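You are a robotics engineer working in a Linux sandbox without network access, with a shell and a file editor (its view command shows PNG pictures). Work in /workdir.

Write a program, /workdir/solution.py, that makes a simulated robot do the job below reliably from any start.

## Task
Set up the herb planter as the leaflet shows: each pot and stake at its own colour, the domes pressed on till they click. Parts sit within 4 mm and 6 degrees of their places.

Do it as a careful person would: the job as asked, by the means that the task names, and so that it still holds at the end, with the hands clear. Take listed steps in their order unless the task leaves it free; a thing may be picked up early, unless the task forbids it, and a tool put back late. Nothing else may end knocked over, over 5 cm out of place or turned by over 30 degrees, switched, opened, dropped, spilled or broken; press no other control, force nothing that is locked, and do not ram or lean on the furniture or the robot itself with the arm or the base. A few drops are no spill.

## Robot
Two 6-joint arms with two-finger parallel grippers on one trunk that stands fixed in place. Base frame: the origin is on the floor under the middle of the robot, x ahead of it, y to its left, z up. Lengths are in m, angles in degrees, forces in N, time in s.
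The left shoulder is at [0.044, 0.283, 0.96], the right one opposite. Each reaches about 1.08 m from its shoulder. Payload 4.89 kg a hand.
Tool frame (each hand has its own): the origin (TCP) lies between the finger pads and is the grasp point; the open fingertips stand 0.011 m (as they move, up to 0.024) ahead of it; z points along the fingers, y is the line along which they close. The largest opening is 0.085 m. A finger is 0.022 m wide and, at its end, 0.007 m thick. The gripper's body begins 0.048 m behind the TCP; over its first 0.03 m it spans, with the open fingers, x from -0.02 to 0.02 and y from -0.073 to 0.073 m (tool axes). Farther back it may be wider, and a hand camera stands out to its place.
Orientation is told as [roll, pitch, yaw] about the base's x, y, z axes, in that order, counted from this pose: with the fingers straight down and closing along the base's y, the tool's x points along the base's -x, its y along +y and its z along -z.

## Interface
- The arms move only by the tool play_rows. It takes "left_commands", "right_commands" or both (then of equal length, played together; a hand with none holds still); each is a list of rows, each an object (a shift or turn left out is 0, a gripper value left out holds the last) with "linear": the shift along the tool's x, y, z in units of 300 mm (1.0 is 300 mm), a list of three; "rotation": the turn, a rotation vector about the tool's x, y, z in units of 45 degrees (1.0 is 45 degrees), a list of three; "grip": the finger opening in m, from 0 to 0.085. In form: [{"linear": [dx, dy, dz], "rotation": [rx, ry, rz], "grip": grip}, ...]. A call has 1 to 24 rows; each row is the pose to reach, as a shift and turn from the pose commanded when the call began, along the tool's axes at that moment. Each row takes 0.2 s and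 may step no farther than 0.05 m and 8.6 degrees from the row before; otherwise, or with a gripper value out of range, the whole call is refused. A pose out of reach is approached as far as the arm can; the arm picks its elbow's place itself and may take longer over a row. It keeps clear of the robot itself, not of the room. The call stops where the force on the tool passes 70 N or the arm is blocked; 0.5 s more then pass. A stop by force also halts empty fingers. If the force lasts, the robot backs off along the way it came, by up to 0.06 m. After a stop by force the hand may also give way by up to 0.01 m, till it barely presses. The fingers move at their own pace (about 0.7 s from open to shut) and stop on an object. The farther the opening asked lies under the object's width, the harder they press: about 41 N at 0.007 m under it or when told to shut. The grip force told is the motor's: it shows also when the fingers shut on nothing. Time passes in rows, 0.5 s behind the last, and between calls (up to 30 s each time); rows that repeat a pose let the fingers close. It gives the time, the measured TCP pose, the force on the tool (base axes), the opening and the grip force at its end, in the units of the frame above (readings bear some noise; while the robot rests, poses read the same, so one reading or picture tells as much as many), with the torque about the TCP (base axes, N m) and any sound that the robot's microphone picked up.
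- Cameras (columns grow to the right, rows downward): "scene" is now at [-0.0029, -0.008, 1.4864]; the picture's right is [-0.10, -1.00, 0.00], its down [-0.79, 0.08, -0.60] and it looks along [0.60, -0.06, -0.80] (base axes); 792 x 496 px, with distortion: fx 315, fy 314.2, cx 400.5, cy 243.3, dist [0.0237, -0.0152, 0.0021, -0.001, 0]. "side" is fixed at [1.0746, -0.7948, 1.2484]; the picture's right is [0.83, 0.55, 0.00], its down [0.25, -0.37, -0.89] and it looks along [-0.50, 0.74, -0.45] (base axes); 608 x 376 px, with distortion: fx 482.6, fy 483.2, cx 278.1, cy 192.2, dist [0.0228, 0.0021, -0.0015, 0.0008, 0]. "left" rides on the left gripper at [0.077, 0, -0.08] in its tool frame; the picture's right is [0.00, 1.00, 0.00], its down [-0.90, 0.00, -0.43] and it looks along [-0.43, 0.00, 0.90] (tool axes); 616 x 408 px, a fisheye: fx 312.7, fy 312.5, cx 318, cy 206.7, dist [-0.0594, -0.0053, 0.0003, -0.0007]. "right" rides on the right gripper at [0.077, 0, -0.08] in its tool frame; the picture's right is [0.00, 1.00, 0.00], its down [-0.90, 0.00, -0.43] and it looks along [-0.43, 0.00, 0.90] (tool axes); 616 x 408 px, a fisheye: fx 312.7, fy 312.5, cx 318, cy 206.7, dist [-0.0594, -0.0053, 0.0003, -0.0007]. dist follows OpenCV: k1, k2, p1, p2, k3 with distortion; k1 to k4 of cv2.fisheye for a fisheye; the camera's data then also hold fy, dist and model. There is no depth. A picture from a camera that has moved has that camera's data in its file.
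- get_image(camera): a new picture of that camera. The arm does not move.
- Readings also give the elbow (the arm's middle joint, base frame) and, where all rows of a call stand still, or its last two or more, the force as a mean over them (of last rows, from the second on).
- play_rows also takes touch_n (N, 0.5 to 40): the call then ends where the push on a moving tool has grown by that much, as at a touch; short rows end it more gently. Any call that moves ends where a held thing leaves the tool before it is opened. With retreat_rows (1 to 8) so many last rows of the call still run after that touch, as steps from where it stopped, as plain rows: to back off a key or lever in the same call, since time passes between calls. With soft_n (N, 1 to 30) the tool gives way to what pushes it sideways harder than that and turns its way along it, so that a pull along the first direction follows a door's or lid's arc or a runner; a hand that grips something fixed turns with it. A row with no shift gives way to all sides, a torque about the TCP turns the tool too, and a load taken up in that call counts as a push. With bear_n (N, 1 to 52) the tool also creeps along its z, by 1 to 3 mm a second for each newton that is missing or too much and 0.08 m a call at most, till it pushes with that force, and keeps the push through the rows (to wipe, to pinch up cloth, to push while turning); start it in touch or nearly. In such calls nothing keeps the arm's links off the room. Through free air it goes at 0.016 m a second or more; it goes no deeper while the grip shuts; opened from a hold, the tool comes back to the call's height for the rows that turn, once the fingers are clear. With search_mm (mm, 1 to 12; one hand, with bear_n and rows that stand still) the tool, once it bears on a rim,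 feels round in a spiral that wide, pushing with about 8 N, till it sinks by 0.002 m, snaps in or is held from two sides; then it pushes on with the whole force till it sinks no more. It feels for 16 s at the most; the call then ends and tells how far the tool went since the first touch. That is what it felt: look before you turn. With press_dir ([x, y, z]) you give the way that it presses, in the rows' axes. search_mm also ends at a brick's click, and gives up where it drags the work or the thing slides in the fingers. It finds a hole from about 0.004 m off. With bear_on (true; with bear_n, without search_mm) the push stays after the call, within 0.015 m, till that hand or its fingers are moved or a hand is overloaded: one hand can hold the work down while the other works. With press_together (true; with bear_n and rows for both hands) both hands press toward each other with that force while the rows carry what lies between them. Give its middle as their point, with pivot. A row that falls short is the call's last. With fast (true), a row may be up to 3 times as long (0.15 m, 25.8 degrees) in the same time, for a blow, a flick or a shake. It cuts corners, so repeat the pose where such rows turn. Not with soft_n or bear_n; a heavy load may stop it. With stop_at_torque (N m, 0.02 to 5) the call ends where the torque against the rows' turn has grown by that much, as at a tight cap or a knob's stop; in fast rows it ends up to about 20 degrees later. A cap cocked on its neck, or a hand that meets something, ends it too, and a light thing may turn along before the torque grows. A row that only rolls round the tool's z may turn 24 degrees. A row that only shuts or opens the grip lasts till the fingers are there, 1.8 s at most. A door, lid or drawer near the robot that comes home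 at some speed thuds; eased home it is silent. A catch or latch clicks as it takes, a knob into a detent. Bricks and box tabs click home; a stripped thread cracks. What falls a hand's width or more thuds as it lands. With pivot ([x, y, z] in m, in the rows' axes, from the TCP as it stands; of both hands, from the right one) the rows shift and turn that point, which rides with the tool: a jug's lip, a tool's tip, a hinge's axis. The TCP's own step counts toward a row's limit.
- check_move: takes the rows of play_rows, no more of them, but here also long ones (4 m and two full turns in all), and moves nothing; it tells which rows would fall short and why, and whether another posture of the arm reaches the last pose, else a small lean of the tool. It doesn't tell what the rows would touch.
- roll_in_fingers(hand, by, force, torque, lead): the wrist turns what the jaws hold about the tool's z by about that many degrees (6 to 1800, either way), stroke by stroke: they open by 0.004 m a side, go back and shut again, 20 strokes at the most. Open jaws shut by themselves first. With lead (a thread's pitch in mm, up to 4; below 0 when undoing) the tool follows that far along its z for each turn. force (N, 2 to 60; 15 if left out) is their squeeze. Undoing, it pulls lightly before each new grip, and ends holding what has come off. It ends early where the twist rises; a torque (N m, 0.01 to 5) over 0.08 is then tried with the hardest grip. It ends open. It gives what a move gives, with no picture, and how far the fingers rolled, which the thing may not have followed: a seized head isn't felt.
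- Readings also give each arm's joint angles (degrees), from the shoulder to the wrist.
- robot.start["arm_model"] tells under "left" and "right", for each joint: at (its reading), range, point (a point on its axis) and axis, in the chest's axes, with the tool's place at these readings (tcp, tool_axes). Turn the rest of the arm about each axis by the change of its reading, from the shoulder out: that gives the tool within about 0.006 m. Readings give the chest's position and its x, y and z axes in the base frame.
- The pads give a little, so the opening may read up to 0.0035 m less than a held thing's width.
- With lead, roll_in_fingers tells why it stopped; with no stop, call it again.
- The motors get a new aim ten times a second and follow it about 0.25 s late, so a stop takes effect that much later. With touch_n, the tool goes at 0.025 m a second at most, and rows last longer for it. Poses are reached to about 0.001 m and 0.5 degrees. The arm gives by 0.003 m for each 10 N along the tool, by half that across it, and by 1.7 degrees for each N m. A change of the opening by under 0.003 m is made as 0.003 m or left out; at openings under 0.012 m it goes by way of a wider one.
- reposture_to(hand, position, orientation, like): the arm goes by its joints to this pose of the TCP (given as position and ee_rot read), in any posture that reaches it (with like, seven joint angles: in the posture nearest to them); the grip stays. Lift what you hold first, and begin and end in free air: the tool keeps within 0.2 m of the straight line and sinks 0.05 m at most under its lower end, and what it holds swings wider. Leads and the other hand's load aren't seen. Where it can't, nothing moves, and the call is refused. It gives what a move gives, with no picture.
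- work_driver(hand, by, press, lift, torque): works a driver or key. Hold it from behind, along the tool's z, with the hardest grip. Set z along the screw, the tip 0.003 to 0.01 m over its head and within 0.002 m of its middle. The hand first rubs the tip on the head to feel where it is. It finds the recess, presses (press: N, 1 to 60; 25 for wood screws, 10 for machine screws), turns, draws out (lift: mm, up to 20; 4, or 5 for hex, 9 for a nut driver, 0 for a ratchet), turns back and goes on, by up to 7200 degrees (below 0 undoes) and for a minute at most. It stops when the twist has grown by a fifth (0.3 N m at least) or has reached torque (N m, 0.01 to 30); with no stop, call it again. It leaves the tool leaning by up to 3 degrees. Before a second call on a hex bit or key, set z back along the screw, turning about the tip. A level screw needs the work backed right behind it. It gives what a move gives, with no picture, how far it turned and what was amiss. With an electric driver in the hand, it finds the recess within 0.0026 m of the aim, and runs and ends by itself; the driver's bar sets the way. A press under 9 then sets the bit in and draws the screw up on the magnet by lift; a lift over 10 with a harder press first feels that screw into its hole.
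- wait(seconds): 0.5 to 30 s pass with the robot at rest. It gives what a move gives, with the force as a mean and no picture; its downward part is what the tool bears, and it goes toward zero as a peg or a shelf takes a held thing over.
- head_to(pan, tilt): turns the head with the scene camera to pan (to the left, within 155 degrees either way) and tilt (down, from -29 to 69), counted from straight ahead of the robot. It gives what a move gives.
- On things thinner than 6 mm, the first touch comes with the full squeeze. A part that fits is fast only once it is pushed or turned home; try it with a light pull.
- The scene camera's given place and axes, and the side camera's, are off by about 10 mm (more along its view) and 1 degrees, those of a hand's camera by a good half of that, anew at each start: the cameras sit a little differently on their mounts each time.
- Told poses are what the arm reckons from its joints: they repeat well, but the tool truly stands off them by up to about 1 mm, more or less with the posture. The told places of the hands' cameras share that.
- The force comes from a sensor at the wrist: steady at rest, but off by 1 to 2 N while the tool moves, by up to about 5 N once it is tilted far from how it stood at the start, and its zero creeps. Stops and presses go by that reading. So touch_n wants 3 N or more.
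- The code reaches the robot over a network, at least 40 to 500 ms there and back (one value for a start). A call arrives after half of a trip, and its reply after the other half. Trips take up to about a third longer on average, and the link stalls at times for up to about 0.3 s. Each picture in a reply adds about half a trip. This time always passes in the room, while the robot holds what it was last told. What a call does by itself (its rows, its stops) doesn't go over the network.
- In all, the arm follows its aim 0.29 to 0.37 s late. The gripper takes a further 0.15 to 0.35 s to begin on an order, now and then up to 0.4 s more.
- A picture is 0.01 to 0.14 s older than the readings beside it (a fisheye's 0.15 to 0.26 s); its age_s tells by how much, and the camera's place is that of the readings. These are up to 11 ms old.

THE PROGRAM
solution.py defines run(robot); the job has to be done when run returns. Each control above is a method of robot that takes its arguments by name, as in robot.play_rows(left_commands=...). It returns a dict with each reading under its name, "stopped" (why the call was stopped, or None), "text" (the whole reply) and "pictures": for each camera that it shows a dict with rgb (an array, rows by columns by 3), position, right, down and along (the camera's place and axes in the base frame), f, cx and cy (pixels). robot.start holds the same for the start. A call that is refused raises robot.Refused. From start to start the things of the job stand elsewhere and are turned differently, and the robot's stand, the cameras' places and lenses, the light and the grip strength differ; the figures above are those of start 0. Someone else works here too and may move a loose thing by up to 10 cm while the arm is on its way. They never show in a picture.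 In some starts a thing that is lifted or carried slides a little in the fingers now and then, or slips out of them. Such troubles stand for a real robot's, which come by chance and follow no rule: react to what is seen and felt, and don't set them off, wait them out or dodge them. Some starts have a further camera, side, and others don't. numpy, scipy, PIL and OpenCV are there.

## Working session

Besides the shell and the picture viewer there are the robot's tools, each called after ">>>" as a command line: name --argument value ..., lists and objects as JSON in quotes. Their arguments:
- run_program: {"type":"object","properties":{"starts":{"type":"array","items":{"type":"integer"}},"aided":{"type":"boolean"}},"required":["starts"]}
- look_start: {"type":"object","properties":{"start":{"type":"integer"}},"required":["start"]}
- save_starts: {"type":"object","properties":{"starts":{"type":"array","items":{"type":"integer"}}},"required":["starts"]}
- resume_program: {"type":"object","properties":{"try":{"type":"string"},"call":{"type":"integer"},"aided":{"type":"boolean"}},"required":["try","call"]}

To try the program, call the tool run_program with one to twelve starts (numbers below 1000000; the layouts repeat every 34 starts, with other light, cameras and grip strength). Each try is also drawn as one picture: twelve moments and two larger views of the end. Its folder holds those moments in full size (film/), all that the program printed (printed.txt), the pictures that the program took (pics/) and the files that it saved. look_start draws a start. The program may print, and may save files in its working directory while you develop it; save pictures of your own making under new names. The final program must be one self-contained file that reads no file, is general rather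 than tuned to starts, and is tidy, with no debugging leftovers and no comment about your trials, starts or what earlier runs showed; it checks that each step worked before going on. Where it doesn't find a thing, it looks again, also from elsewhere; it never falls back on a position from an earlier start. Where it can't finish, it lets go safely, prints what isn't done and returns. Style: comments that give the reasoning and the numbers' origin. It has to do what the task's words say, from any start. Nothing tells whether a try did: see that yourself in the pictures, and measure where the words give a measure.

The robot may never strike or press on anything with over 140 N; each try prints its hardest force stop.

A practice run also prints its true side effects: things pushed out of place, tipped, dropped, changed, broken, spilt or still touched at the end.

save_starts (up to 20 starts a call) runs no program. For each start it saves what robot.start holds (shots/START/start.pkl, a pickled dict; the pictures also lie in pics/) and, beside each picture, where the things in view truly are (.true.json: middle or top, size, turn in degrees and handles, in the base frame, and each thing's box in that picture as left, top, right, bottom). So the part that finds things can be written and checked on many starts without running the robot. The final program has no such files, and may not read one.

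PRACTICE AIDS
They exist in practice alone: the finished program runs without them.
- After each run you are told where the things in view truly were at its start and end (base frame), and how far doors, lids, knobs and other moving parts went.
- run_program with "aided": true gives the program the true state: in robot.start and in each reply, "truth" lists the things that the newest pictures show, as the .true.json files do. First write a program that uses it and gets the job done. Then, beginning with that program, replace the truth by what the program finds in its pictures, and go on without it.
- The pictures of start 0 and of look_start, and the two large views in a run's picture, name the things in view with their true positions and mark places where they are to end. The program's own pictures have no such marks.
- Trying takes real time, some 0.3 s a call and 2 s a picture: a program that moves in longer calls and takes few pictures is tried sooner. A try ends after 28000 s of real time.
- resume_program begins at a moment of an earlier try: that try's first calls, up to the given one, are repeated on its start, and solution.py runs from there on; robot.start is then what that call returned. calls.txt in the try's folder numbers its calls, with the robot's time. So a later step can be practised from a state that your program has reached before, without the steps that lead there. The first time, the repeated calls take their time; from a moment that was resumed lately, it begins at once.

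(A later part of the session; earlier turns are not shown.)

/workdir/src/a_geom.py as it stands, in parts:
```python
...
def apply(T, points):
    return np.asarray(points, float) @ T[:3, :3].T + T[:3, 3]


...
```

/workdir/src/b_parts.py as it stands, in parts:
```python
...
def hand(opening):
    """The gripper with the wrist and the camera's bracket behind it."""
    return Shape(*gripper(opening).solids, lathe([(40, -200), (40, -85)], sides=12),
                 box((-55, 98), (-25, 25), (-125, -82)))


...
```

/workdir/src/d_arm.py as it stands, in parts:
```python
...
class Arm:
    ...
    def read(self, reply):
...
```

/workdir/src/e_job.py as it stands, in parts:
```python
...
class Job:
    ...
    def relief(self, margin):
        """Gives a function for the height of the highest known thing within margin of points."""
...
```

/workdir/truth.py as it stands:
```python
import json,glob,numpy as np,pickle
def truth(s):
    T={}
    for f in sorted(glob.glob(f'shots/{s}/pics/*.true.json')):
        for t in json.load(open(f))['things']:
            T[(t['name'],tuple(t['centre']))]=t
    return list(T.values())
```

```bash
cd /workdir && sed -n 1,340p src/e_job.py
```

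```text
# ----------------------------------------------------------------------------------- the job

SEEN = 0.25  # a fit's quality is 0.35 to 0.8 on the thing itself, and mostly under 0.2 on clutter
SURE = 0.33  # asked where many poses are tried, or where a wrong one would lead the fingers
GONE = 0.15  # with less than this share of its edges a thing isn't there any more

Plan = collections.namedtuple("Plan", "cost arm grasp pick place final")


def note(*what):
    pass


class Job:
    def __init__(self, robot):
        self.robot = robot
        self.arms = [Arm(robot, side) for side in ("left", "right")]
        self.parts = make_parts()
        self.tank, self.deck = self.parts[:2]
        self.active = None  # the arm at work; the other one is parked
        self.board = None   # the height of the kit's board
        self.kit = None     # the tank's first pose, by which board and leaflet are known
        self.holders = []   # poses of the holders in which stakes and gauge stood
        self.spots = []     # where parts stood on the bare board: places to set one down
        self.mistaken = []  # (shape, place) where a closer look found nothing

    # -- where things are

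    def others(self, *but):
        things = [(p.shape, p.pose) for p in self.parts if p.pose is not None and p not in but]
        return things + ([] if self.kit is None else [(LEAFLET, self.kit)])

    def obstacles(self, *but):
        return self.others(*but) + [(HOLDER, T) for T in self.holders]

    def relief(self, margin):
        """Gives a function for the height of the highest known thing within margin of points."""
        def cells(places):  # 10 mm wide, over all that the arms reach
            return tuple((places[:, :2] / 10 + 150).astype(int).clip(0, 299).T)

        tops = np.full((300, 300), float(self.board))
        for shape, T in self.obstacles():
            places = apply(T, shape.bulk.points)
            np.maximum.at(tops, cells(places), places[:, 2])
        tops = ndimage.maximum_filter(tops, margin // 5 + 1)
        return lambda places: tops[cells(places)]

    def room(self, arm, tool, opening, part):
        """The least room that hand and arm have in this pose, but for the part they go for."""
        shape, links = hand(int(opening)), arm.links(tool)
        gaps = [min(gap(shape, tool, other, T), other.distance(apply(inv(T), links)).min() - 65)
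                for other, T in self.obstacles(part)]
        # Beside the board a part lies lower. Fingers may brush the ground, as they feel their way.
        ground = min(self.board, part.shape.bottom(part.pose)) if part else self.board
        return min([shape.bottom(tool) - ground + 3] + gaps)

    def choose(self, arm, tools, costs, opening, part=None):
        """Of these tool poses the best that the arm reaches, also from above, with its cost."""
        best, found = np.inf, None
        if not len(tools):
            return best, found
        lifted = [raised(T, 100) for T in tools]
        costs = costs + arm.strain(tools) + np.where(arm.solve(lifted)[1], 0, np.inf)
        for k in np.argsort(costs):
            if costs[k] >= best:
                break
            room = self.room(arm, tools[k], opening, part)
            cost = costs[k] + 0.5 * max(0, 7 - room) ** 2
            if room > 0.5 and cost < best:
                best, found = cost, tools[k]
        return best, found

    # -- moving about

    def travel(self, arm, goal, part=None, held=None, **options):
        """Goes up, across and down. An empty hand stays above the highest loose part, whether
        seen or not; a part is carried no higher than it takes to clear what lies under it."""
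        points, floor, pace = hand(int(max(arm.opening, options.get("grip", 0)))).points, 78, 40
        if part:
            points, floor, pace = np.r_[points, apply(held, part.shape.bulk.points)], part.lift - 12, 30
        tops, route = self.relief(20), arm.route(arm.tool, goal, pace)
        needs = [T[2, 3] + (tops(p).clip(self.board + floor) + 15 - p[:, 2]).max()
                 for T in route for p in [apply(T, points)]]
        needs = np.maximum(ndimage.maximum_filter1d(needs, 3), min(arm.tool[2, 3], goal[2, 3]))
        if not part:
            needs = np.maximum(needs, [T[2, 3] for T in route])
        needs[[0, -1]] = np.maximum(needs[[0, -1]], (arm.tool[2, 3], goal[2, 3]))
        heights = np.minimum(np.maximum.accumulate(needs), np.maximum.accumulate(needs[::-1])[::-1])
        route = [raised(T, height - T[2, 3]) for T, height in zip(route, heights)]
        # The arm lags by 0.3 s; repeating the corners keeps it from cutting them.
        up = [route[0]] * 2 if heights[0] > arm.tool[2, 3] + 3 else []
        down = [route[-1]] * 2 + [goal] if heights[-1] > goal[2, 3] + 3 else []
        arm.go(*up, *route[1:-1], route[-1] if down else goal, *down, pace=pace + 5, **options)

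    def park(self, arm):
        """Raises the hand and swings it out to its own side, clear of the other arm's work."""
        side = np.sign(arm.pivots[0, 1])
        self.travel(arm, shift(*arm.pivots[0, :2], self.board + 450) @ turn(Z, 45 * side)
                    @ shift(420) @ DOWN)

    def use(self, arm):
        if self.active not in (arm, None):
            self.park(self.active)
        self.active = arm

    def look_at(self, point, distance, like=None, arms=None, slant=None):
        """Takes a picture of a point: with the tool turned about as in like, or from the
        direction slant, or else from above. Gives it in a list, empty if no hand gets there."""
        def cost(arm, T):
            if like is not None:
                return 0.1 * norm(rotvec(inv(like) @ T))
            lean, roll = angle(T[:3, 2], -Z), norm(rotvec(inv(arm.tool) @ T))
            if slant is None:
                return 0.2 * lean + 0.02 * roll
            return 0.05 * lean + 0.02 * roll + 0.3 * angle((T @ CAMERA)[:3, 3] - point, slant)

        # 18 degrees off the tool's axis the point shows well, and above the fingers.
        back = inv(shift(*CAMERA[:3, 3]) @ turn(Y, -18) @ shift(z=distance))
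        tools = [shift(*point) @ turn(Z, yaw) @ turn(Y, lean) @ DOWN @ turn(Y, -18) @ back
                 for yaw in range(0, 360, 15) for lean in range(-40, 41, 20)]
        for _ in range(5):
            options = []
            for arm in arms or self.arms:
                costs = np.array([cost(arm, T) for T in tools]) + 6 * (arm is not self.active)
                options.append((*self.choose(arm, tools, costs, 85), arm))
            _, tool, arm = min(options, key=lambda option: option[0])
            if tool is None:
                break
            with contextlib.suppress(Trouble):
                self.use(arm)
                if arm.can(tool):
                    self.travel(arm, tool, settle=3, grip=85)
                    return [arm.look()]
                arm.barred.append(tool)
        return []

    # -- finding things

    def find_deck(self):
        """The head looks for the deck, first as it stands, then with the arms out of the way."""
        pictures = self.robot.start["pictures"]
        for pan in (None, 0, -30, 30):
            if pan is not None:
                self.robot.head_to(pan=pan, tilt=50)
                pictures = self.robot.get_image(camera="scene")["pictures"]
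            # All that the arms reach, at about the height of a table.
            self.deck.pose = spot_deck(View(pictures["scene"]), (550, 0, 760), 750)
            self.board = 760 if self.deck.pose is None else self.deck.pose[2, 3] - 18
            if pan is None:
                for arm in self.arms:
                    self.park(arm)
            if self.deck.pose is not None:
                return
        raise Lost("the deck isn't to be seen")

    def calibrate(self, arm):
        """Finds how the hand's camera sits on its mount, from the deck seen from all round.
        Turns about the vertical show the sideways error, leans the error along the tool.
        Gives the pictures, or none if it didn't work."""
        deck, arm.mount = self.deck, np.eye(4)
        views = self.look_at(deck.centre, 320, arms=[arm])
        found = spot_deck(views[0], deck.centre, 300) if views else None
        if found is None:
            return []
        deck.pose = Fit(views, DECK, found, (3, 3, 6, 0, 0, 1)).pose
        for yaw, lean, distance in ((90, 20, 210), (90, -20, 190), (180, 20, 220), (180, -20, 220),
                                    (0, -20, 220), (0, 20, 220), (-90, 0, 190)):
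            like = deck.pose @ turn(Z, yaw) @ turn(Y, lean) @ DOWN
            views += self.look_at(deck.centre, distance, like, [arm])
        for size in (1, 0.3):  # the task tells of some 6 mm and 0.6 degrees
            fit = Fit(views, DECK, deck.pose, size * np.array((6, 6, 6, 0, 0, 1)),
                      mount_spread=size * np.array((5, 5, 5, 0.6, 0.6, 0.6)))
            deck.pose, arm.mount = fit.pose, arm.mount @ fit.mount
        note("calibrated", deck, fit)
        deck.views, self.board = views[-3:], deck.pose[2, 3] - 18
        return views if fit.support.min() > SEEN else []

    def survey(self):
        """Pictures of the board and its borders, most spots from two or more of them."""
        stations = [(x, -110) for x in (360, 150, -60, -270)] + [(x, 80) for x in (-270, -60, 150, 360)]
        return [view for x, y in stations for view in self.look_at(apply(self.kit, (x, y, -65)), 310)]

    def measure(self, part, views, guess, *sizes):
        """Fits a loose part in the views, once for each size: that scales how far off it may be."""
        tilt = 12 if part.strayed and part.base else part.tilt
        spread = np.array((6, 6, 4, tilt, tilt, 300 / part.shape.radius))
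        for size in sizes:
            centre = apply(guess, (0, 0, 47) if part.shape is DOME else part.shape.centre)
            holder = [(HOLDER, guess)] if part.holder and not part.strayed else []
            fit = Fit(views, part.shape, guess, size * spread, pose(centre), self.obstacles(part) + holder)
            guess = fit.pose
        return fit

    def free(self, part, T, slack):
        """Whether a part could lie there: by the kit, and not within something else."""
        middle = apply(T, part.shape.centre)
        if self.kit is not None and AREA.distance(apply(inv(self.kit), [middle]))[0] > 0:
            return False
        if part.shape.bottom(T) < self.board - BOARD - 2 * slack:
            return False
        if sum(shape is part.shape and norm(place - middle) < 15 for shape, place in self.mistaken) > 1:
            return False
        return all(gap(part.shape, T, *thing) > -slack for thing in self.others(part))

    def nearest(self, views, point, count):
        tall = [(shape, T) for shape, T in self.others() if shape is LEAFLET]
        return sorted((view for view in views if view.sees(point[None], tall)[0]),
                      key=lambda view: norm(view.camera[:3, 3] - point))[:count]

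    def usual_poses(self, part, views, centre, half):
        """Scores and guesses for a part that lies as it does in the kit."""
        turns = range(0, 360, int(500 / part.shape.radius)) if part.twins is not ROUND else [0]
        tall = [(shape, T) for shape, T in self.others(part) if shape in (TANK, LEAFLET)]
        guesses = spot(views, part.shape, part.cue, raised(part.rest, self.board),
                       np.add(self.board, part.cuts), turns, centre, half, tall)
        return list(itertools.islice((g for g in guesses if self.free(part, g[1], 7)), 20))

    def accept(self, part, fit):
        part.pose, part.views = fit.pose, fit.views
        # A stake's faces look alike. A standing one keeps facing the way it does; a lying one
        # gets its upper face, and so the leaning hand, to the side away from the domes.
        if "stake" in part.name and fit.pose[:3, 1] @ (self.kit[:3, 1] - 2 * Z) < 0:
            part.pose = fit.pose @ turn(Z, 180)
        note("found", part, fit)

    def find(self, part, views, centre, half):
        """Searches the views for a part that lies as it does in the kit."""
        fits = []
        for score, guess in self.usual_poses(part, views, centre, half):
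            fit = self.measure(part, self.nearest(views, apply(guess, part.shape.centre), 3), guess, 1, 0.4)
            note("candidate", part, fit, score)
            if min(fit.quality, fit.share) > SEEN and self.free(part, fit.pose, 2.5):
                fits.append((fit.quality + score / 4, fit))
        if fits:
            self.accept(part, max(fits, key=lambda f: f[0])[1])

    def hunt(self, part, views, centre, half):
        """Searches the views for a part that may lie any way round, also on other things."""
        part.strayed = True
        guesses = [T for _, T in self.usual_poses(part, views, centre, half)[:6]]
        if part is self.deck:
            guesses += [T for T in (spot_deck(view, centre, half) for view in views) if T is not None]
        ground = self.board - BOARD
        spots = np.concatenate([level_grid((*centre[:2], ground + up), half)[::3, ::3].reshape(-1, 3)
                                for up in range(3, 150, 9)])
        spots = spots[spots[:, 2] < self.relief(30)(spots) + 35]
        spots = spots[AREA.distance(apply(inv(self.kit), spots)) < 0]
        spots = spots[sum(view.sees(spots, self.others()) for view in views) > 1]
        if len(spots):
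            guesses += swarm(views, part.shape, part.cue, spots, ground)
        # It may also have dropped into its own place or a like one, where it overlaps its base.
        seats = [p.goal for p in self.parts if p.base is part.base and p.depth == part.depth
                 and p.base.placed and not p.placed]
        fits = []
        for guess in guesses + seats:
            near = self.nearest(views, apply(guess, part.shape.centre), 4)
            fit = self.measure(part, near, guess, 0.7, 0.4, 0.3)
            seated = any(norm((fit.pose - T)[:3, 3]) < 6 for T in seats)
            note("candidate", part, fit, fit.share)
            if fit.share > SURE and fit.length > 25 and (seated or self.free(part, fit.pose, 3)):
                usual = angle(fit.pose[2, :3], part.rest[2, :3]) < 5  # of two good fits the likelier
                fits.append(((fit.share - GONE) * fit.length ** 0.5 * (1.3 if usual else 1), fit))
        if fits:
            self.accept(part, max(fits, key=lambda f: f[0])[1])

    def take_stock(self, views, centre, half):
        """Brings what is known of the things round a place up to date."""
        def around(place):
            return place is None or norm((place - centre)[:2]) < half

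        for part in self.parts:
            if part.pose is not None and around(part.centre):
                near = self.nearest(views, part.centre, 4)
                if part.placed and part.base:
                    self.check(part, near)
                else:
                    self.confirm(part, near)
            if self.tank.pose is None and not self.find_planter(views, centre):
                return
        for part in self.parts:
            if part.pose is None and around(part.last):
                self.hunt(part, views, centre, half)

    def confirm(self, part, views):
        """Measures a loose part anew, if enough of it shows."""
        fit = self.measure(part, views, part.pose, 0.7, 0.3)
        note("stock", part, fit)
        if fit.length > 25 and fit.share < SEEN:
            part.lose()
        elif fit.length > 25 and norm((fit.pose - part.pose)[:3, 3]) > 3:
            self.accept(part, fit)

    def find_planter(self, views, centre):
        """Tells whether it finds the tank. Whatever sits in that has gone along with it."""
        inside = [(part, part.pose) for part in self.parts if part.placed]
        for part, _ in inside:
            part.pose = None
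        self.find(self.tank, views, centre, 380)
        self.tank.placed = self.tank.pose is not None
        for part, was in inside:
            part.pose = part.goal if self.tank.placed else was
        return self.tank.placed

    def look_round(self, point, distance=270):
        """Takes stock of a place from four sides."""
        centre = np.r_[point[:2], self.board]
        views = [view for yaw, lean in ((0, 28), (90, 28), (0, -28), (90, -28)) for view in
                 self.look_at(centre, distance, slant=apply(turn(Z, yaw) @ turn(Y, lean), Z))]
        note("searching", self.tank, len(views))
        if views:
            self.take_stock(views, centre, 220)

    def search(self, part):
        """Looks for a part round where it was last, then all over the table."""
        if part.last is not None:
            self.look_round(part.last)
        if part.pose is None:
            self.take_stock(self.survey(), self.kit[:3, 3], 540)
            if part.pose is None:
                raise Trouble(f"the {part.name} isn't to be seen")
            place = part.centre
            part.lose()
            self.look_round(place)  # what shows from afar has to show from near by as well

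    # -- handling a part

    def stopovers(self, part):
        """Lists of free poses in which a part can be set down for a new grip, upright first."""
        for tilt in part.stands:
            if tilt == 0 or tilt < angle(part.pose[:3, 2], Z) - 20:
                rest = turn(X, tilt) @ shift(*-part.shape.centre)
                rest = raised(rest, self.board - part.shape.bottom(rest))
                yaws = [0] if tilt == 0 and part.twins is ROUND else range(0, 360, 30)
                spots = sorted(self.spots, key=lambda spot: norm(spot - part.centre[:2]))
                poses = (shift(*spot) @ turn(Z, yaw) @ rest for spot in spots for yaw in yaws)
                poses = (T for T in poses if all(gap(part.shape, T, *o) > 9 for o in self.obstacles(part)))
                yield list(itertools.islice(poses, 36))

    def reach(self, arm, part, grasp, poses, opening):
        """The best tool pose, leaning by under 60 degrees, for a grasp at any of a part's poses."""
```

```bash
cd /workdir && sed -n 341,669p src/e_job.py; cat src/z_dev.py
```

```text
        tools = np.array([T @ twin @ grasp.tool for T in poses for twin in part.twins]).reshape(-1, 4, 4)
        leans = angle(tools[:, :3, 2], -Z)
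        return self.choose(arm, tools[leans < 60], 0.05 * leans[leans < 60], opening, part)

    def plan(self, part):
        """The arm and grasp that serve both where the part lies and where it has to go."""
        for stage, targets in enumerate(itertools.chain([[part.goal]], self.stopovers(part))):
            for _ in range(8):
                best = Plan(np.inf, *[None] * 5)
                for grasp, arm in itertools.product(part.grasps, self.arms):
                    cost = grasp.cost + 3 * (arm is not self.active)
                    if cost < best.cost:
                        more, pick = self.reach(arm, part, grasp, [part.pose], grasp.width + 16)
                        cost += more
                    if cost < best.cost:
                        more, place = self.reach(arm, part, grasp, targets, grasp.width + 7)
                        if cost + more < best.cost:
                            best = Plan(cost + more, arm, grasp, pick, place, stage == 0)
                if best.arm is None:
                    break
                self.use(best.arm)
                note("plan", part, *best)
                if best.arm.can(best.pick, best.place):
                    return best
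                best.arm.barred.append(best.place if best.arm.can(best.pick) else best.pick)
        raise Trouble(f"no grasp reaches the {part.name}")

    def approach(self, part):
        """Brings the open hand just over the part and measures it once more from there."""
        for _ in range(4):
            plan = self.plan(part)
            arm, grip, expected = plan.arm, inv(part.pose) @ plan.pick, part.centre
            self.travel(arm, plan.pick @ shift(z=-60), settle=3, grip=plan.grasp.width + 16)
            view = arm.look()
            fit = self.measure(part, [view], part.pose, 0.4)
            note("hover", part, fit)
            if fit.share < SURE:
                self.mistaken.append((part.shape, part.centre))
                part.lose()
                raise Trouble(f"the {part.name} isn't where it was seen")
            if norm(apply(fit.pose, part.shape.centre) - expected) > 5:
                part.views = []  # it has been moved since they were taken
            fit = self.measure(part, [view, *part.views[:4]], fit.pose, 0.3)
            note("hover2", part, fit)
            part.pose, part.views = fit.pose, fit.views
            pick = part.pose @ grip
            if norm(part.centre - expected) < 4 and angle(pick[:3, 2], plan.pick[:3, 2]) < 5:
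                return plan._replace(pick=pick)
        raise Trouble(f"the {part.name} doesn't keep still")

    def fetch(self, part):
        """Takes the part and lifts it."""
        _, arm, grasp, pick, _, _ = plan = self.approach(part)
        arm.go(pick @ shift(z=-40))
        if arm.feel(pick, 6) > 3:
            arm.barred.append(pick)
            arm.release(grasp.width + 16)
            raise Trouble(f"the fingers met something beside the {part.name}")
        arm.go(pick, settle=1)
        arm.grip(grasp.squeeze)
        note("gripped", part, arm)
        part.lose()
        return plan

    def check_hold(self, part, plan):
        if not plan.arm.holds(plan.grasp):
            raise Trouble(f"the {part.name} isn't in the fingers")

    def set_down(self, part, plan, tool):
        """Lowers the held part till it touches, at a tool pose or else where the hand is."""
        arm, held = plan.arm, inv(plan.grasp.tool)
        with contextlib.suppress(Trouble):
            self.travel(arm, raised(tool, part.lift), part, held, settle=2)
        if arm.holds(plan.grasp):
            arm.feel(raised(arm.tool, self.board - 20 - part.shape.bottom(arm.tool @ held)))
        part.pose, part.views = arm.tool @ held, []
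        if not arm.holds(plan.grasp):
            part.lose()
        note("setdown", part)
        arm.release(plan.grasp.width + 12)

    def see_held(self, part, arm, held, high=None):
        """Measures in one picture how a part sits in the fingers, and where its base is.

        It can only slide along the pads and turn between them. A picture tells depth poorly,
        so a slide counts only if it fits clearly better. Once the foot has touched the hole's
        rim, so much higher than expected, its height is known and settles the depth.
        """
        view, guess, others = arm.look(), arm.tool @ held, self.others()
        if high is None:
            near = guess, (0.7, 0.3, 0.7, 0.2, 0.7, 0.5), arm.tool
        else:
            guess, across = raised(guess, -high), arm.tool[:3, 1]
            near = (guess, (2, 0.4, 0.2, 0.4, 2, 0.5),
                    pose(guess[:3, 3], np.c_[np.cross(across, Z), across, Z]))
        fit, slid = (Fit([view], part.shape, *prior, others, toned=False)
                     for prior in (near, (arm.tool @ held, (4, 0.3, 4, 0.3, 6, 1), arm.tool)))
        note("held", part, slid if slid.share > fit.share + 0.08 else fit, arm, held, fit.share, slid.share, high)
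        if slid.share > fit.share + 0.08:
            fit = slid
        if fit.share < GONE:
            raise Trouble(f"the {part.name} doesn't show in the fingers")
        if not self.refresh(part.base, [view], [(part.shape, fit.pose)]):
            self.tank.lose()  # so that the whole planter is looked over
            raise Trouble(f"the {part.base.name} isn't where it was")
        return inv(arm.tool) @ fit.pose

    def insert(self, part, plan):
        """Brings the held part over its hole and feels it in, by light touches."""
        arm, held = plan.arm, inv(plan.grasp.tool)
        seat = inv(part.base.pose) @ plan.place @ held

        def miss(tool):
            return (inv(part.base.pose) @ tool @ held - seat)[:3, 3]

        self.travel(arm, raised(plan.place, part.hover), part, held, settle=3)
        self.check_hold(part, plan)
        held = self.see_held(part, arm, held)
        # Where the hole may lie, seen from the aim. Across the camera's view the picture is
        # good to 0.4 mm, along it to 0.7 mm, and now and then it errs by three times that.
        line = np.arange(-40, 41) / 10
        offsets = np.stack(np.meshgrid(line, line, indexing="ij"), -1)
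        across = unit((inv(part.base.pose) @ arm.tool)[:2, 1])
        square = (offsets @ across / 0.4) ** 2 + (offsets @ (across[::-1] * (1, -1)) / 0.7) ** 2
        belief = np.exp(-square / 2) + 0.02 * np.exp(-square / 18)
        for peck in range(30):
            chance = ndimage.uniform_filter(belief, [int(20 * p) + 1 for p in part.play], mode="constant")
            offset = offsets[np.unravel_index(chance.argmax(), chance.shape)]
            aim = part.base.pose @ shift(*offset) @ seat @ inv(held)
            for _ in range(3):  # each move ends some 0.5 mm off, by chance
                arm.go(raised(aim, part.depth + 4), pace=10, settle=1)
                if (abs(miss(arm.tool)[:2] - offset) < np.add(part.play, 0.1).clip(0, 0.7)).all():
                    break
            arm.feel(raised(aim, -3))
            touched = arm.tool
            note("peck", part, offset, miss(touched), arm)
            self.check_hold(part, plan)
            high = miss(touched)[2] - part.depth
            if high < -min(7, 0.4 * part.depth):
                break
            if peck % 3 == 0:
                # Another height each time puts the foot before another background.
                rise = (0.7, 1.3, 1)[peck // 3 % 3] * (part.hover - part.depth)
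                arm.go(raised(touched, rise), pace=10, settle=3)
                held = self.see_held(part, arm, held, high)
            else:
                arm.go(raised(touched, 2))
            tried = (abs(offsets - miss(touched)[:2]) < part.play).all(-1)
            belief *= 1 - 0.85 * ndimage.gaussian_filter(tried * 1.0, 1.5)
        else:
            arm.barred.append(plan.place)  # another grasp may do better
            raise Trouble(f"the {part.name} doesn't go in")
        for force in (7, 12):
            if miss(arm.tool)[2] > 1.5:
                arm.feel(raised(arm.tool, -miss(arm.tool)[2] - 3), force)
                note("push", part, offset, miss(arm.tool), arm)
        part.pose = arm.tool @ held
        arm.release(plan.grasp.width + 7)

    def refresh(self, part, views, more=()):
        """A fresh measure of something that a part goes into; it may have been nudged.
        Tells whether it is there, as far as can be seen."""
        spread, pivot = np.array((0.7, 0.7, 0.2, 0.05, 0.05, 0.2)), part.pose
        if part.name == "mast":  # it leans by up to 1.2 degrees in its socket
            spread, pivot = np.array((0.4, 0.4, 0.3, 0.8, 0.8, 0.5)), part.pose @ shift(z=20)
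        for size in (1, 6):
            fit = Fit(views, part.shape, part.pose, spread * (size, size, 1, 1, 1, size), pivot,
                      self.others(part) + list(more))
            note("base", part, fit)
            if fit.share > SURE:
                part.pose = fit.pose
                break
        return fit.share > GONE or fit.length < 12

    def sits(self, part):
        """Whether the part's measured pose is in its place, within the task's 4 mm and 6 degrees."""
        error = min((inv(part.goal) @ part.pose @ twin for twin in part.twins),
                    key=lambda T: norm(rotvec(T)))
        if norm(error[:3, 3]) > 4 or norm(rotvec(error)) > 6:
            return False
        part.pose = part.goal @ error
        return True

    def check(self, part, views):
        """Measures a part in its hole. The hole holds it sideways, so one view tells its height."""
        guess = min((part.goal @ twin for twin in part.twins),
                    key=lambda T: norm(rotvec(inv(T) @ part.pose)))
        spread = (*np.add(part.play, 0.3).clip(0, 1), 2.5, 1.5, 1.5, 1.2)
        fit = Fit(views, part.shape, guess, spread, guess @ shift(z=part.depth / 2),
                  self.others(part), toned=part.shape is DOME)
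        note("check", part, fit, inv(guess) @ fit.pose)
        if fit.length > 12:  # else it is hidden, as a pot is under its dome
            part.pose, part.views = fit.pose, views
            if fit.quality < GONE:
                part.lose()
            elif not self.sits(part):
                part.placed = False

    def click(self, dome):
        """Presses on the knob with shut fingertips till the dome is heard to click."""
        top = level(dome.pose @ shift(z=47))
        tools = [top @ turn(Z, yaw) @ DOWN @ shift(z=-fingertip(0)) for yaw in range(0, 360, 15)]
        for arm in sorted(self.arms, key=lambda arm: arm is not self.active):
            costs = np.array([0.05 * norm(rotvec(inv(arm.tool) @ T)) for T in tools])
            tool = self.choose(arm, tools, costs, 0, dome)[1]
            if tool is not None:
                break
        else:
            raise Trouble("no hand reaches the dome's knob")
        self.use(arm)
        self.travel(arm, raised(tool, 45), settle=4, grip=0)
        arm.heard_snap = False
        arm.go(raised(tool, 6))
        arm.feel(raised(tool, -5))
        note("pressed", dome, arm, 4)
        for force in (30, 52):  # push fits take 5 to 45 N
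            if not arm.heard_snap:
                arm.move(arm.tool, settle=10, bear_n=force)
                note("pressed", dome, arm, force)
        dome.clicked = arm.heard_snap
        arm.move(raised(arm.tool, 50), pace=20)

    def carry(self, part):
        """Takes a part to its place, or to where it can be taken in a better way."""
        if part.shape is LAMP:  # once held, it may hide the mast's top
            arms, top = [self.plan(part).arm], part.base.pose @ shift(z=180)
            self.refresh(part.base, [view for slant in (Z - top[:3, 0] / 2, Z - top[:3, 1] / 2)
                                     for view in self.look_at(top[:3, 3], 170, None, arms, slant)])
        plan = self.fetch(part)
        arm = plan.arm
        try:
            self.check_hold(part, plan)
            arm.go(raised(arm.tool, part.lift), pace=8)
            self.check_hold(part, plan)
            part.clicked = arm.heard_snap = False
            if plan.final:
                self.insert(part, plan)
        except Trouble:
            if arm.holds(plan.grasp):
                self.set_down(part, plan, plan.pick)
            else:
                part.last = apply(arm.tool @ inv(plan.grasp.tool), part.shape.centre)
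                arm.release(plan.grasp.width + 16)
            raise
        if plan.final:
            part.clicked, view = arm.heard_snap, arm.look()
            self.refresh(part.base, [view])
            self.check(part, [view])
        else:
            self.set_down(part, plan, plan.place)
            self.look_round(apply(plan.place, (0, 0, 0)))

    def install(self, part):
        """One try at getting a part, which has been found, into its place."""
        if not self.sits(part):
            self.carry(part)
        if part.pose is not None and self.sits(part):
            if part.shape is DOME and not part.clicked:
                self.click(part)
            part.placed = part.shape is not DOME or part.clicked
            if not part.placed:
                self.carry(part)  # lifted off and set on anew, it may click at the next try

    def lay_out(self):
        """Calibrates the hands' cameras and finds all the parts."""
        self.find_deck()
        views = {arm: self.calibrate(arm) or self.calibrate(arm) for arm in self.arms}
        self.arms = [arm for arm in self.arms if views[arm]]
        if not self.arms:
            raise Lost("the hands' cameras don't make out the deck")
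        views = sum(views.values(), [])
        for distance in (400, 330):
            views += self.look_at(apply(self.deck.pose, (0, 130, 0)), distance)
            if self.find_planter(views, self.deck.centre):
                break
        else:
            raise Lost("the tank isn't to be seen")
        self.kit = self.tank.pose
        views = self.survey()
        self.tank.pose = self.measure(self.tank, views, self.tank.pose, 1, 0.3).pose
        for part in self.parts[2:]:
            self.find(part, views, self.tank.centre, 540)
            if part.pose is not None and part.holder:
                self.holders.append(part.pose)
            if part.pose is not None and part.stands and abs(part.pose[2, 3] - self.board) < 3:
                self.spots.append(part.centre[:2])
        for part in self.parts[2:]:
            if part.pose is None:
                self.hunt(part, views, self.tank.centre, 540)
                if part.pose is not None:
                    part.lose()
                    self.look_round(part.last)

    def work(self):
        """Takes the first step that isn't done, till a last look all round shows them all done."""
        while True:
            part = next((part for part in self.parts if not part.placed), None)
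            if part is None:
                self.look_round(self.tank.centre, 380)
                if all(part.placed for part in self.parts):
                    return
                continue
            part.tries += 1
            if part.tries > 12:
                raise Lost(f"giving up on the {part.name}")
            try:
                if part.pose is None:
                    self.search(part)
                else:
                    self.install(part)
            except Trouble as trouble:
                print(trouble)
                note("trouble", part)
                self.look_round(part.centre if part.pose is not None else
                                part.last if part.last is not None else self.kit[:3, 3])


def run(robot):
    job = Job(robot)
    try:
        job.lay_out()
        job.work()
    except (Lost, Trouble) as trouble:
        print(trouble)
    if job.active:
        with contextlib.suppress(Trouble):
            job.park(job.active)
    left = [part.name for part in job.parts[1:] if not part.placed]
    print("Not done: " + ", ".join(left) if left else "The planter is set up.")


# ---- development hooks
import pickle, time, traceback
np.set_printoptions(suppress=True, precision=1, linewidth=200, floatmode='fixed')
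DEV = dict(log=open('log.txt', 'w'), shots=[], events=[], truth={}, t=0, calls=0, job=None, K=None)
NAMES = {'green': 'basil', 'yellow': 'dill', 'purple': 'thyme', 'red': 'cress'}
def _log(*a):
    print(f"[{DEV['calls']} {DEV['t']:.0f}s p{len(DEV['shots'])-1}]", *a, file=DEV['log'], flush=True)
def _true(part, T):
    n = part.name.split()
    key = 'clear dome' if n[0] == 'dome' else {'deck': 'pot deck', 'gauge': 'water gauge', 'mast': 'lamp mast', 'lamp': 'grow lamp', 'tank': 'none'}.get(n[0]) or NAMES[n[0]] + (' seedling pot' if n[1] == 'pot' else ' stake')
    c = apply(T, {'pot': (0, 0, 35), 'deck': (0, 0, 4)}.get(n[-1] if n[0] != 'dome' else '', part.shape.centre))
    m = [x for x in DEV['truth'] if x['name'] == key]
    if not m: return ''
    x = min(m, key=lambda x: norm(np.multiply(x['centre'], 1e3) - c))
    return f"ERR{DEV['K'][:3, :3].T @ (c - np.multiply(x['centre'], 1e3))} t{x['tilt']} y{x['yaw'] - heading(DEV['K']):.0f}"
def _uv(T):
    L = inv(DEV['K']) @ T
    return f"{L[:3, 3]} t{angle(L[:3, 2], Z):.1f} y{heading(L):.1f}"
def _tool(T):
    L = inv(DEV['K']) @ T
    return f"{L[:3, 3]} r{rotvec(L @ inv(DOWN)).round()}"
def note(what, part, *a):
    if DEV['K'] is None:
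        DEV['K'] = shift(z=-DEV['job'].deck.pose[2, 3]) @ level(DEV['job'].deck.pose)
    ev = dict(what=what, part=part.name, shot=len(DEV['shots']) - 1, call=DEV['calls'], poses={p.name: p.pose for p in DEV['job'].parts}, board=DEV['job'].board, K=DEV['K'])
    if a and isinstance(a[0], Fit):
        f = a[0]; ev.update(pose=f.pose, guess=f.guess, share=f.share, length=f.length, views=[getattr(v, 'index', -1) for v in f.views], support=f.support)
        more = ''
        if what == 'held':
            e = inv(a[1].tool) @ f.pose @ inv(a[2]); more = f"slide{e[:3, 3]}{rotvec(e)} s{a[3]:.2f}/{a[4]:.2f} high {a[5] if a[5] is None else round(a[5], 1)}"; ev.update(tool=a[1].tool, held=a[2])
        if what == 'check': more = f"off{a[1][:3, 3]}{rotvec(a[1])}"
        if what == 'base': e = inv(part.pose) @ f.pose; more = f"d{e[:3, 3]}{rotvec(e)}"
        if what == 'candidate': more = f"score {a[1]:.2f}"
        if what == 'calibrated': m = DEV['job'].active.mount; more = f"{m[:3, 3]}{rotvec(m)}"
        _log(what, part.name, _uv(f.pose), f"q{f.quality:.2f} sh{f.share:.2f} L{f.length:.0f}", (f.support * 100).astype(int), more, _true(part, f.pose))
    elif what == 'plan':
        _log(what, part.name, f"cost {a[0]:.1f}", a[1].side, _tool(a[3]), '->', _tool(a[4]), '' if a[5] else 'STOPOVER')
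    elif what in ('peck', 'push'):
        _log(what, part.name, a[0], a[1], 'F', a[2].force, f'op {a[2].opening:.1f}', 'SNAP' * a[2].heard_snap)
    elif what in ('gripped', 'pressed'):
        _log(what, part.name, _tool(a[0].tool), 'F', a[0].force, f'op {a[0].opening:.1f}', 'SNAP' * a[0].heard_snap, *a[1:])
    else:
        _log(what, part.name, *a)
    DEV['events'].append(ev)
_print = print
def print(*a, **k):
    _print(*a, **k)
    if not k: _log('PRINT', *a)
def _moves(truth):
    old = DEV.setdefault('old', {x['name'] + str(x['centre']): x for x in DEV['truth0']})
    job = DEV['job']; busy = DEV.get('busy', '')
    for x in truth:
        same = [k for k, o in old.items() if o['name'] == x['name']]
        d = [1e3 * norm(np.subtract(old[k]['centre'], x['centre'])) for k in same]
        if d and min(d) < 4: continue
        now = [str(y['centre']) for y in truth]
        cand = [(e, k) for e, k in zip(d, same) if str(old[k]['centre']) not in now]
        c = apply(inv(DEV['K']), np.multiply(x['centre'], 1e3)).round()
        if cand and (x['name'] != 'clear dome' or len(same) == 4):
            e, k = min(cand); o = old.pop(k)
            _log('MOVED', x['name'], apply(inv(DEV['K']), np.multiply(o['centre'], 1e3)).round(), '->', c, f"t{x['tilt']} y{x['yaw'] - heading(DEV['K']):.0f}")
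        old[x['name'] + str(x['centre'])] = x
class _Robot:
    def __init__(s, r): s.r, s.start = r, r.start
    def __getattr__(s, n):
        f = getattr(s.r, n)
        if n == 'Refused': return f
        def call(**k):
            r = f(**k); DEV['calls'] += 1; DEV['t'] = r.get('time_s', DEV['t'])
            if r.get('truth'):
                DEV['truth'] = r['truth']
                if n == 'get_image' and DEV['K'] is not None: _moves(r['truth'])
            if n == 'check_move' and 'fall short' in r['text']: _log('CHECK', r['text'][:300])
            if n == 'play_rows':
                extra = [l for l in r['text'].split('\n') if not l.startswith(('time_s', 'left_', 'right_', 'chest', 'head', 'left joints', 'right joints')) and 'changed by as much' not in l]
                if extra: _log('TEXT', extra)
            if n == 'get_image':
                p = dict(r['pictures'][k['camera']]); name = f"s{len(DEV['shots']):03d}.png"; cv2.imwrite(name, p.pop('rgb')[..., ::-1])
                DEV['shots'].append(dict(pic=p, file=name, camera=k['camera'], truth=r.get('truth')))
            return r
        return call
_look = Arm.look
def look(s):
    v = _look(s); v.index = len(DEV['shots']) - 1; DEV['shots'][-1].update(call=DEV['calls'], opening=s.opening, tool=s.tool, mount=s.mount); return v
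Arm.look = look
_init = Job.__init__
def init(s, r): DEV['job'] = s; _init(s, r); DEV['arms'] = list(s.arms)
Job.__init__ = init
_run = run
def run(robot):
    t = time.time(); DEV['truth0'] = robot.start.get('truth') or []
    try: _run(_Robot(robot))
    except Exception: print(traceback.format_exc())
    for _ in range(1 if DEV['truth0'] else 0):
        r = robot.get_image(camera='scene'); _log('END', [(x['name'], apply(inv(DEV['K']), np.multiply(x['centre'], 1e3)).round().astype(int).tolist(), x['tilt']) for x in r['truth']])
    pickle.dump(dict(shots=DEV['shots'], events=DEV['events'], mounts={a.side: a.mount for a in DEV['arms']}, start={k: v for k, v in robot.start.items() if k != 'pictures'}), open('dev.pkl', 'wb'))
    _print(f"real {time.time() - t:.0f}s cpu {time.process_time():.0f}s shots {len(DEV['shots'])}")
```

```bash
cd /workdir && python - <<'E'
import re
p='src/e_job.py'; s=open(p).read()
old='''        points, floor, pace = hand(int(max(arm.opening, options.get("grip", 0)))).points, 78, 40
        if part:
            points, floor, pace = np.r_[points, apply(held, part.shape.bulk.points)], part.lift - 12, 30
        tops, route = self.relief(20), arm.route(arm.tool, goal, pace)
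        needs = [T[2, 3] + (tops(p).clip(self.board + floor) + 15 - p[:, 2]).max()
                 for T in route for p in [apply(T, points)]]
'''
new='''        points = hand(int(max(arm.opening, options.get("grip", 0)))).points
        floor, clear, pace = 78, 15, 40
        if part:
            # A held part may slide down the pads, and its far end may droop by some 12 degrees.
            points = np.r_[points, apply(held, part.shape.bulk.points)]
            floor, clear, pace = part.lift - 12, 20 + 0.2 * part.shape.radius, 30
        tops, route = self.relief(20), arm.route(arm.tool, goal, pace)
        needs = [T[2, 3] + (tops(p).clip(self.board + floor) + clear - p[:, 2]).max()
                 for T in route for p in [apply(T, points)]]
'''
assert old in s
open(p,'w').write(s.replace(old,new))
E
./mkdev.sh; python -c "import solution" ; cat mkdev.sh; python t7.py 0 5 9 2>&1 | tail -30
```

```text
#!/bin/sh
cd /workdir; cat src/[a-z]_*.py > solution.py
0 8s deck:r4/0 green :r0/0 yellow:r1/0 purple:r1/0 red po:r0/0 dome f:r1/0 dome f:r1/0 dome f:r1/0 dome f:r1/0 green :r3/0 yellow:r4/0 purple:r4/0 red st:r4/0 gauge:r12/15 mast:r17/45 lamp:l4/0
5 8s deck:r4/0 green :r0/0 yellow:r1/0 purple:r1/0 red po:r0/0 dome f:r1/0 dome f:r1/0 dome f:r1/0 dome f:r3/0 green :r3/0 yellow:r4/0 purple:r6/0 red st:r4/0 gauge:r12/15 mast:r17/45 lamp:l4/0
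9 9s deck:l7/0 green :l6/0 yellow:l6/0 purple:l10/15 red po:l3/0 dome f:l2/0 dome f:l1/0 dome f:l6/15 dome f:l0/0 green :l13/0 yellow:l13/0 purple:l11/0 red st:l13/0 gauge:l10/15 mast:l17/45 lamp:l16/15
```

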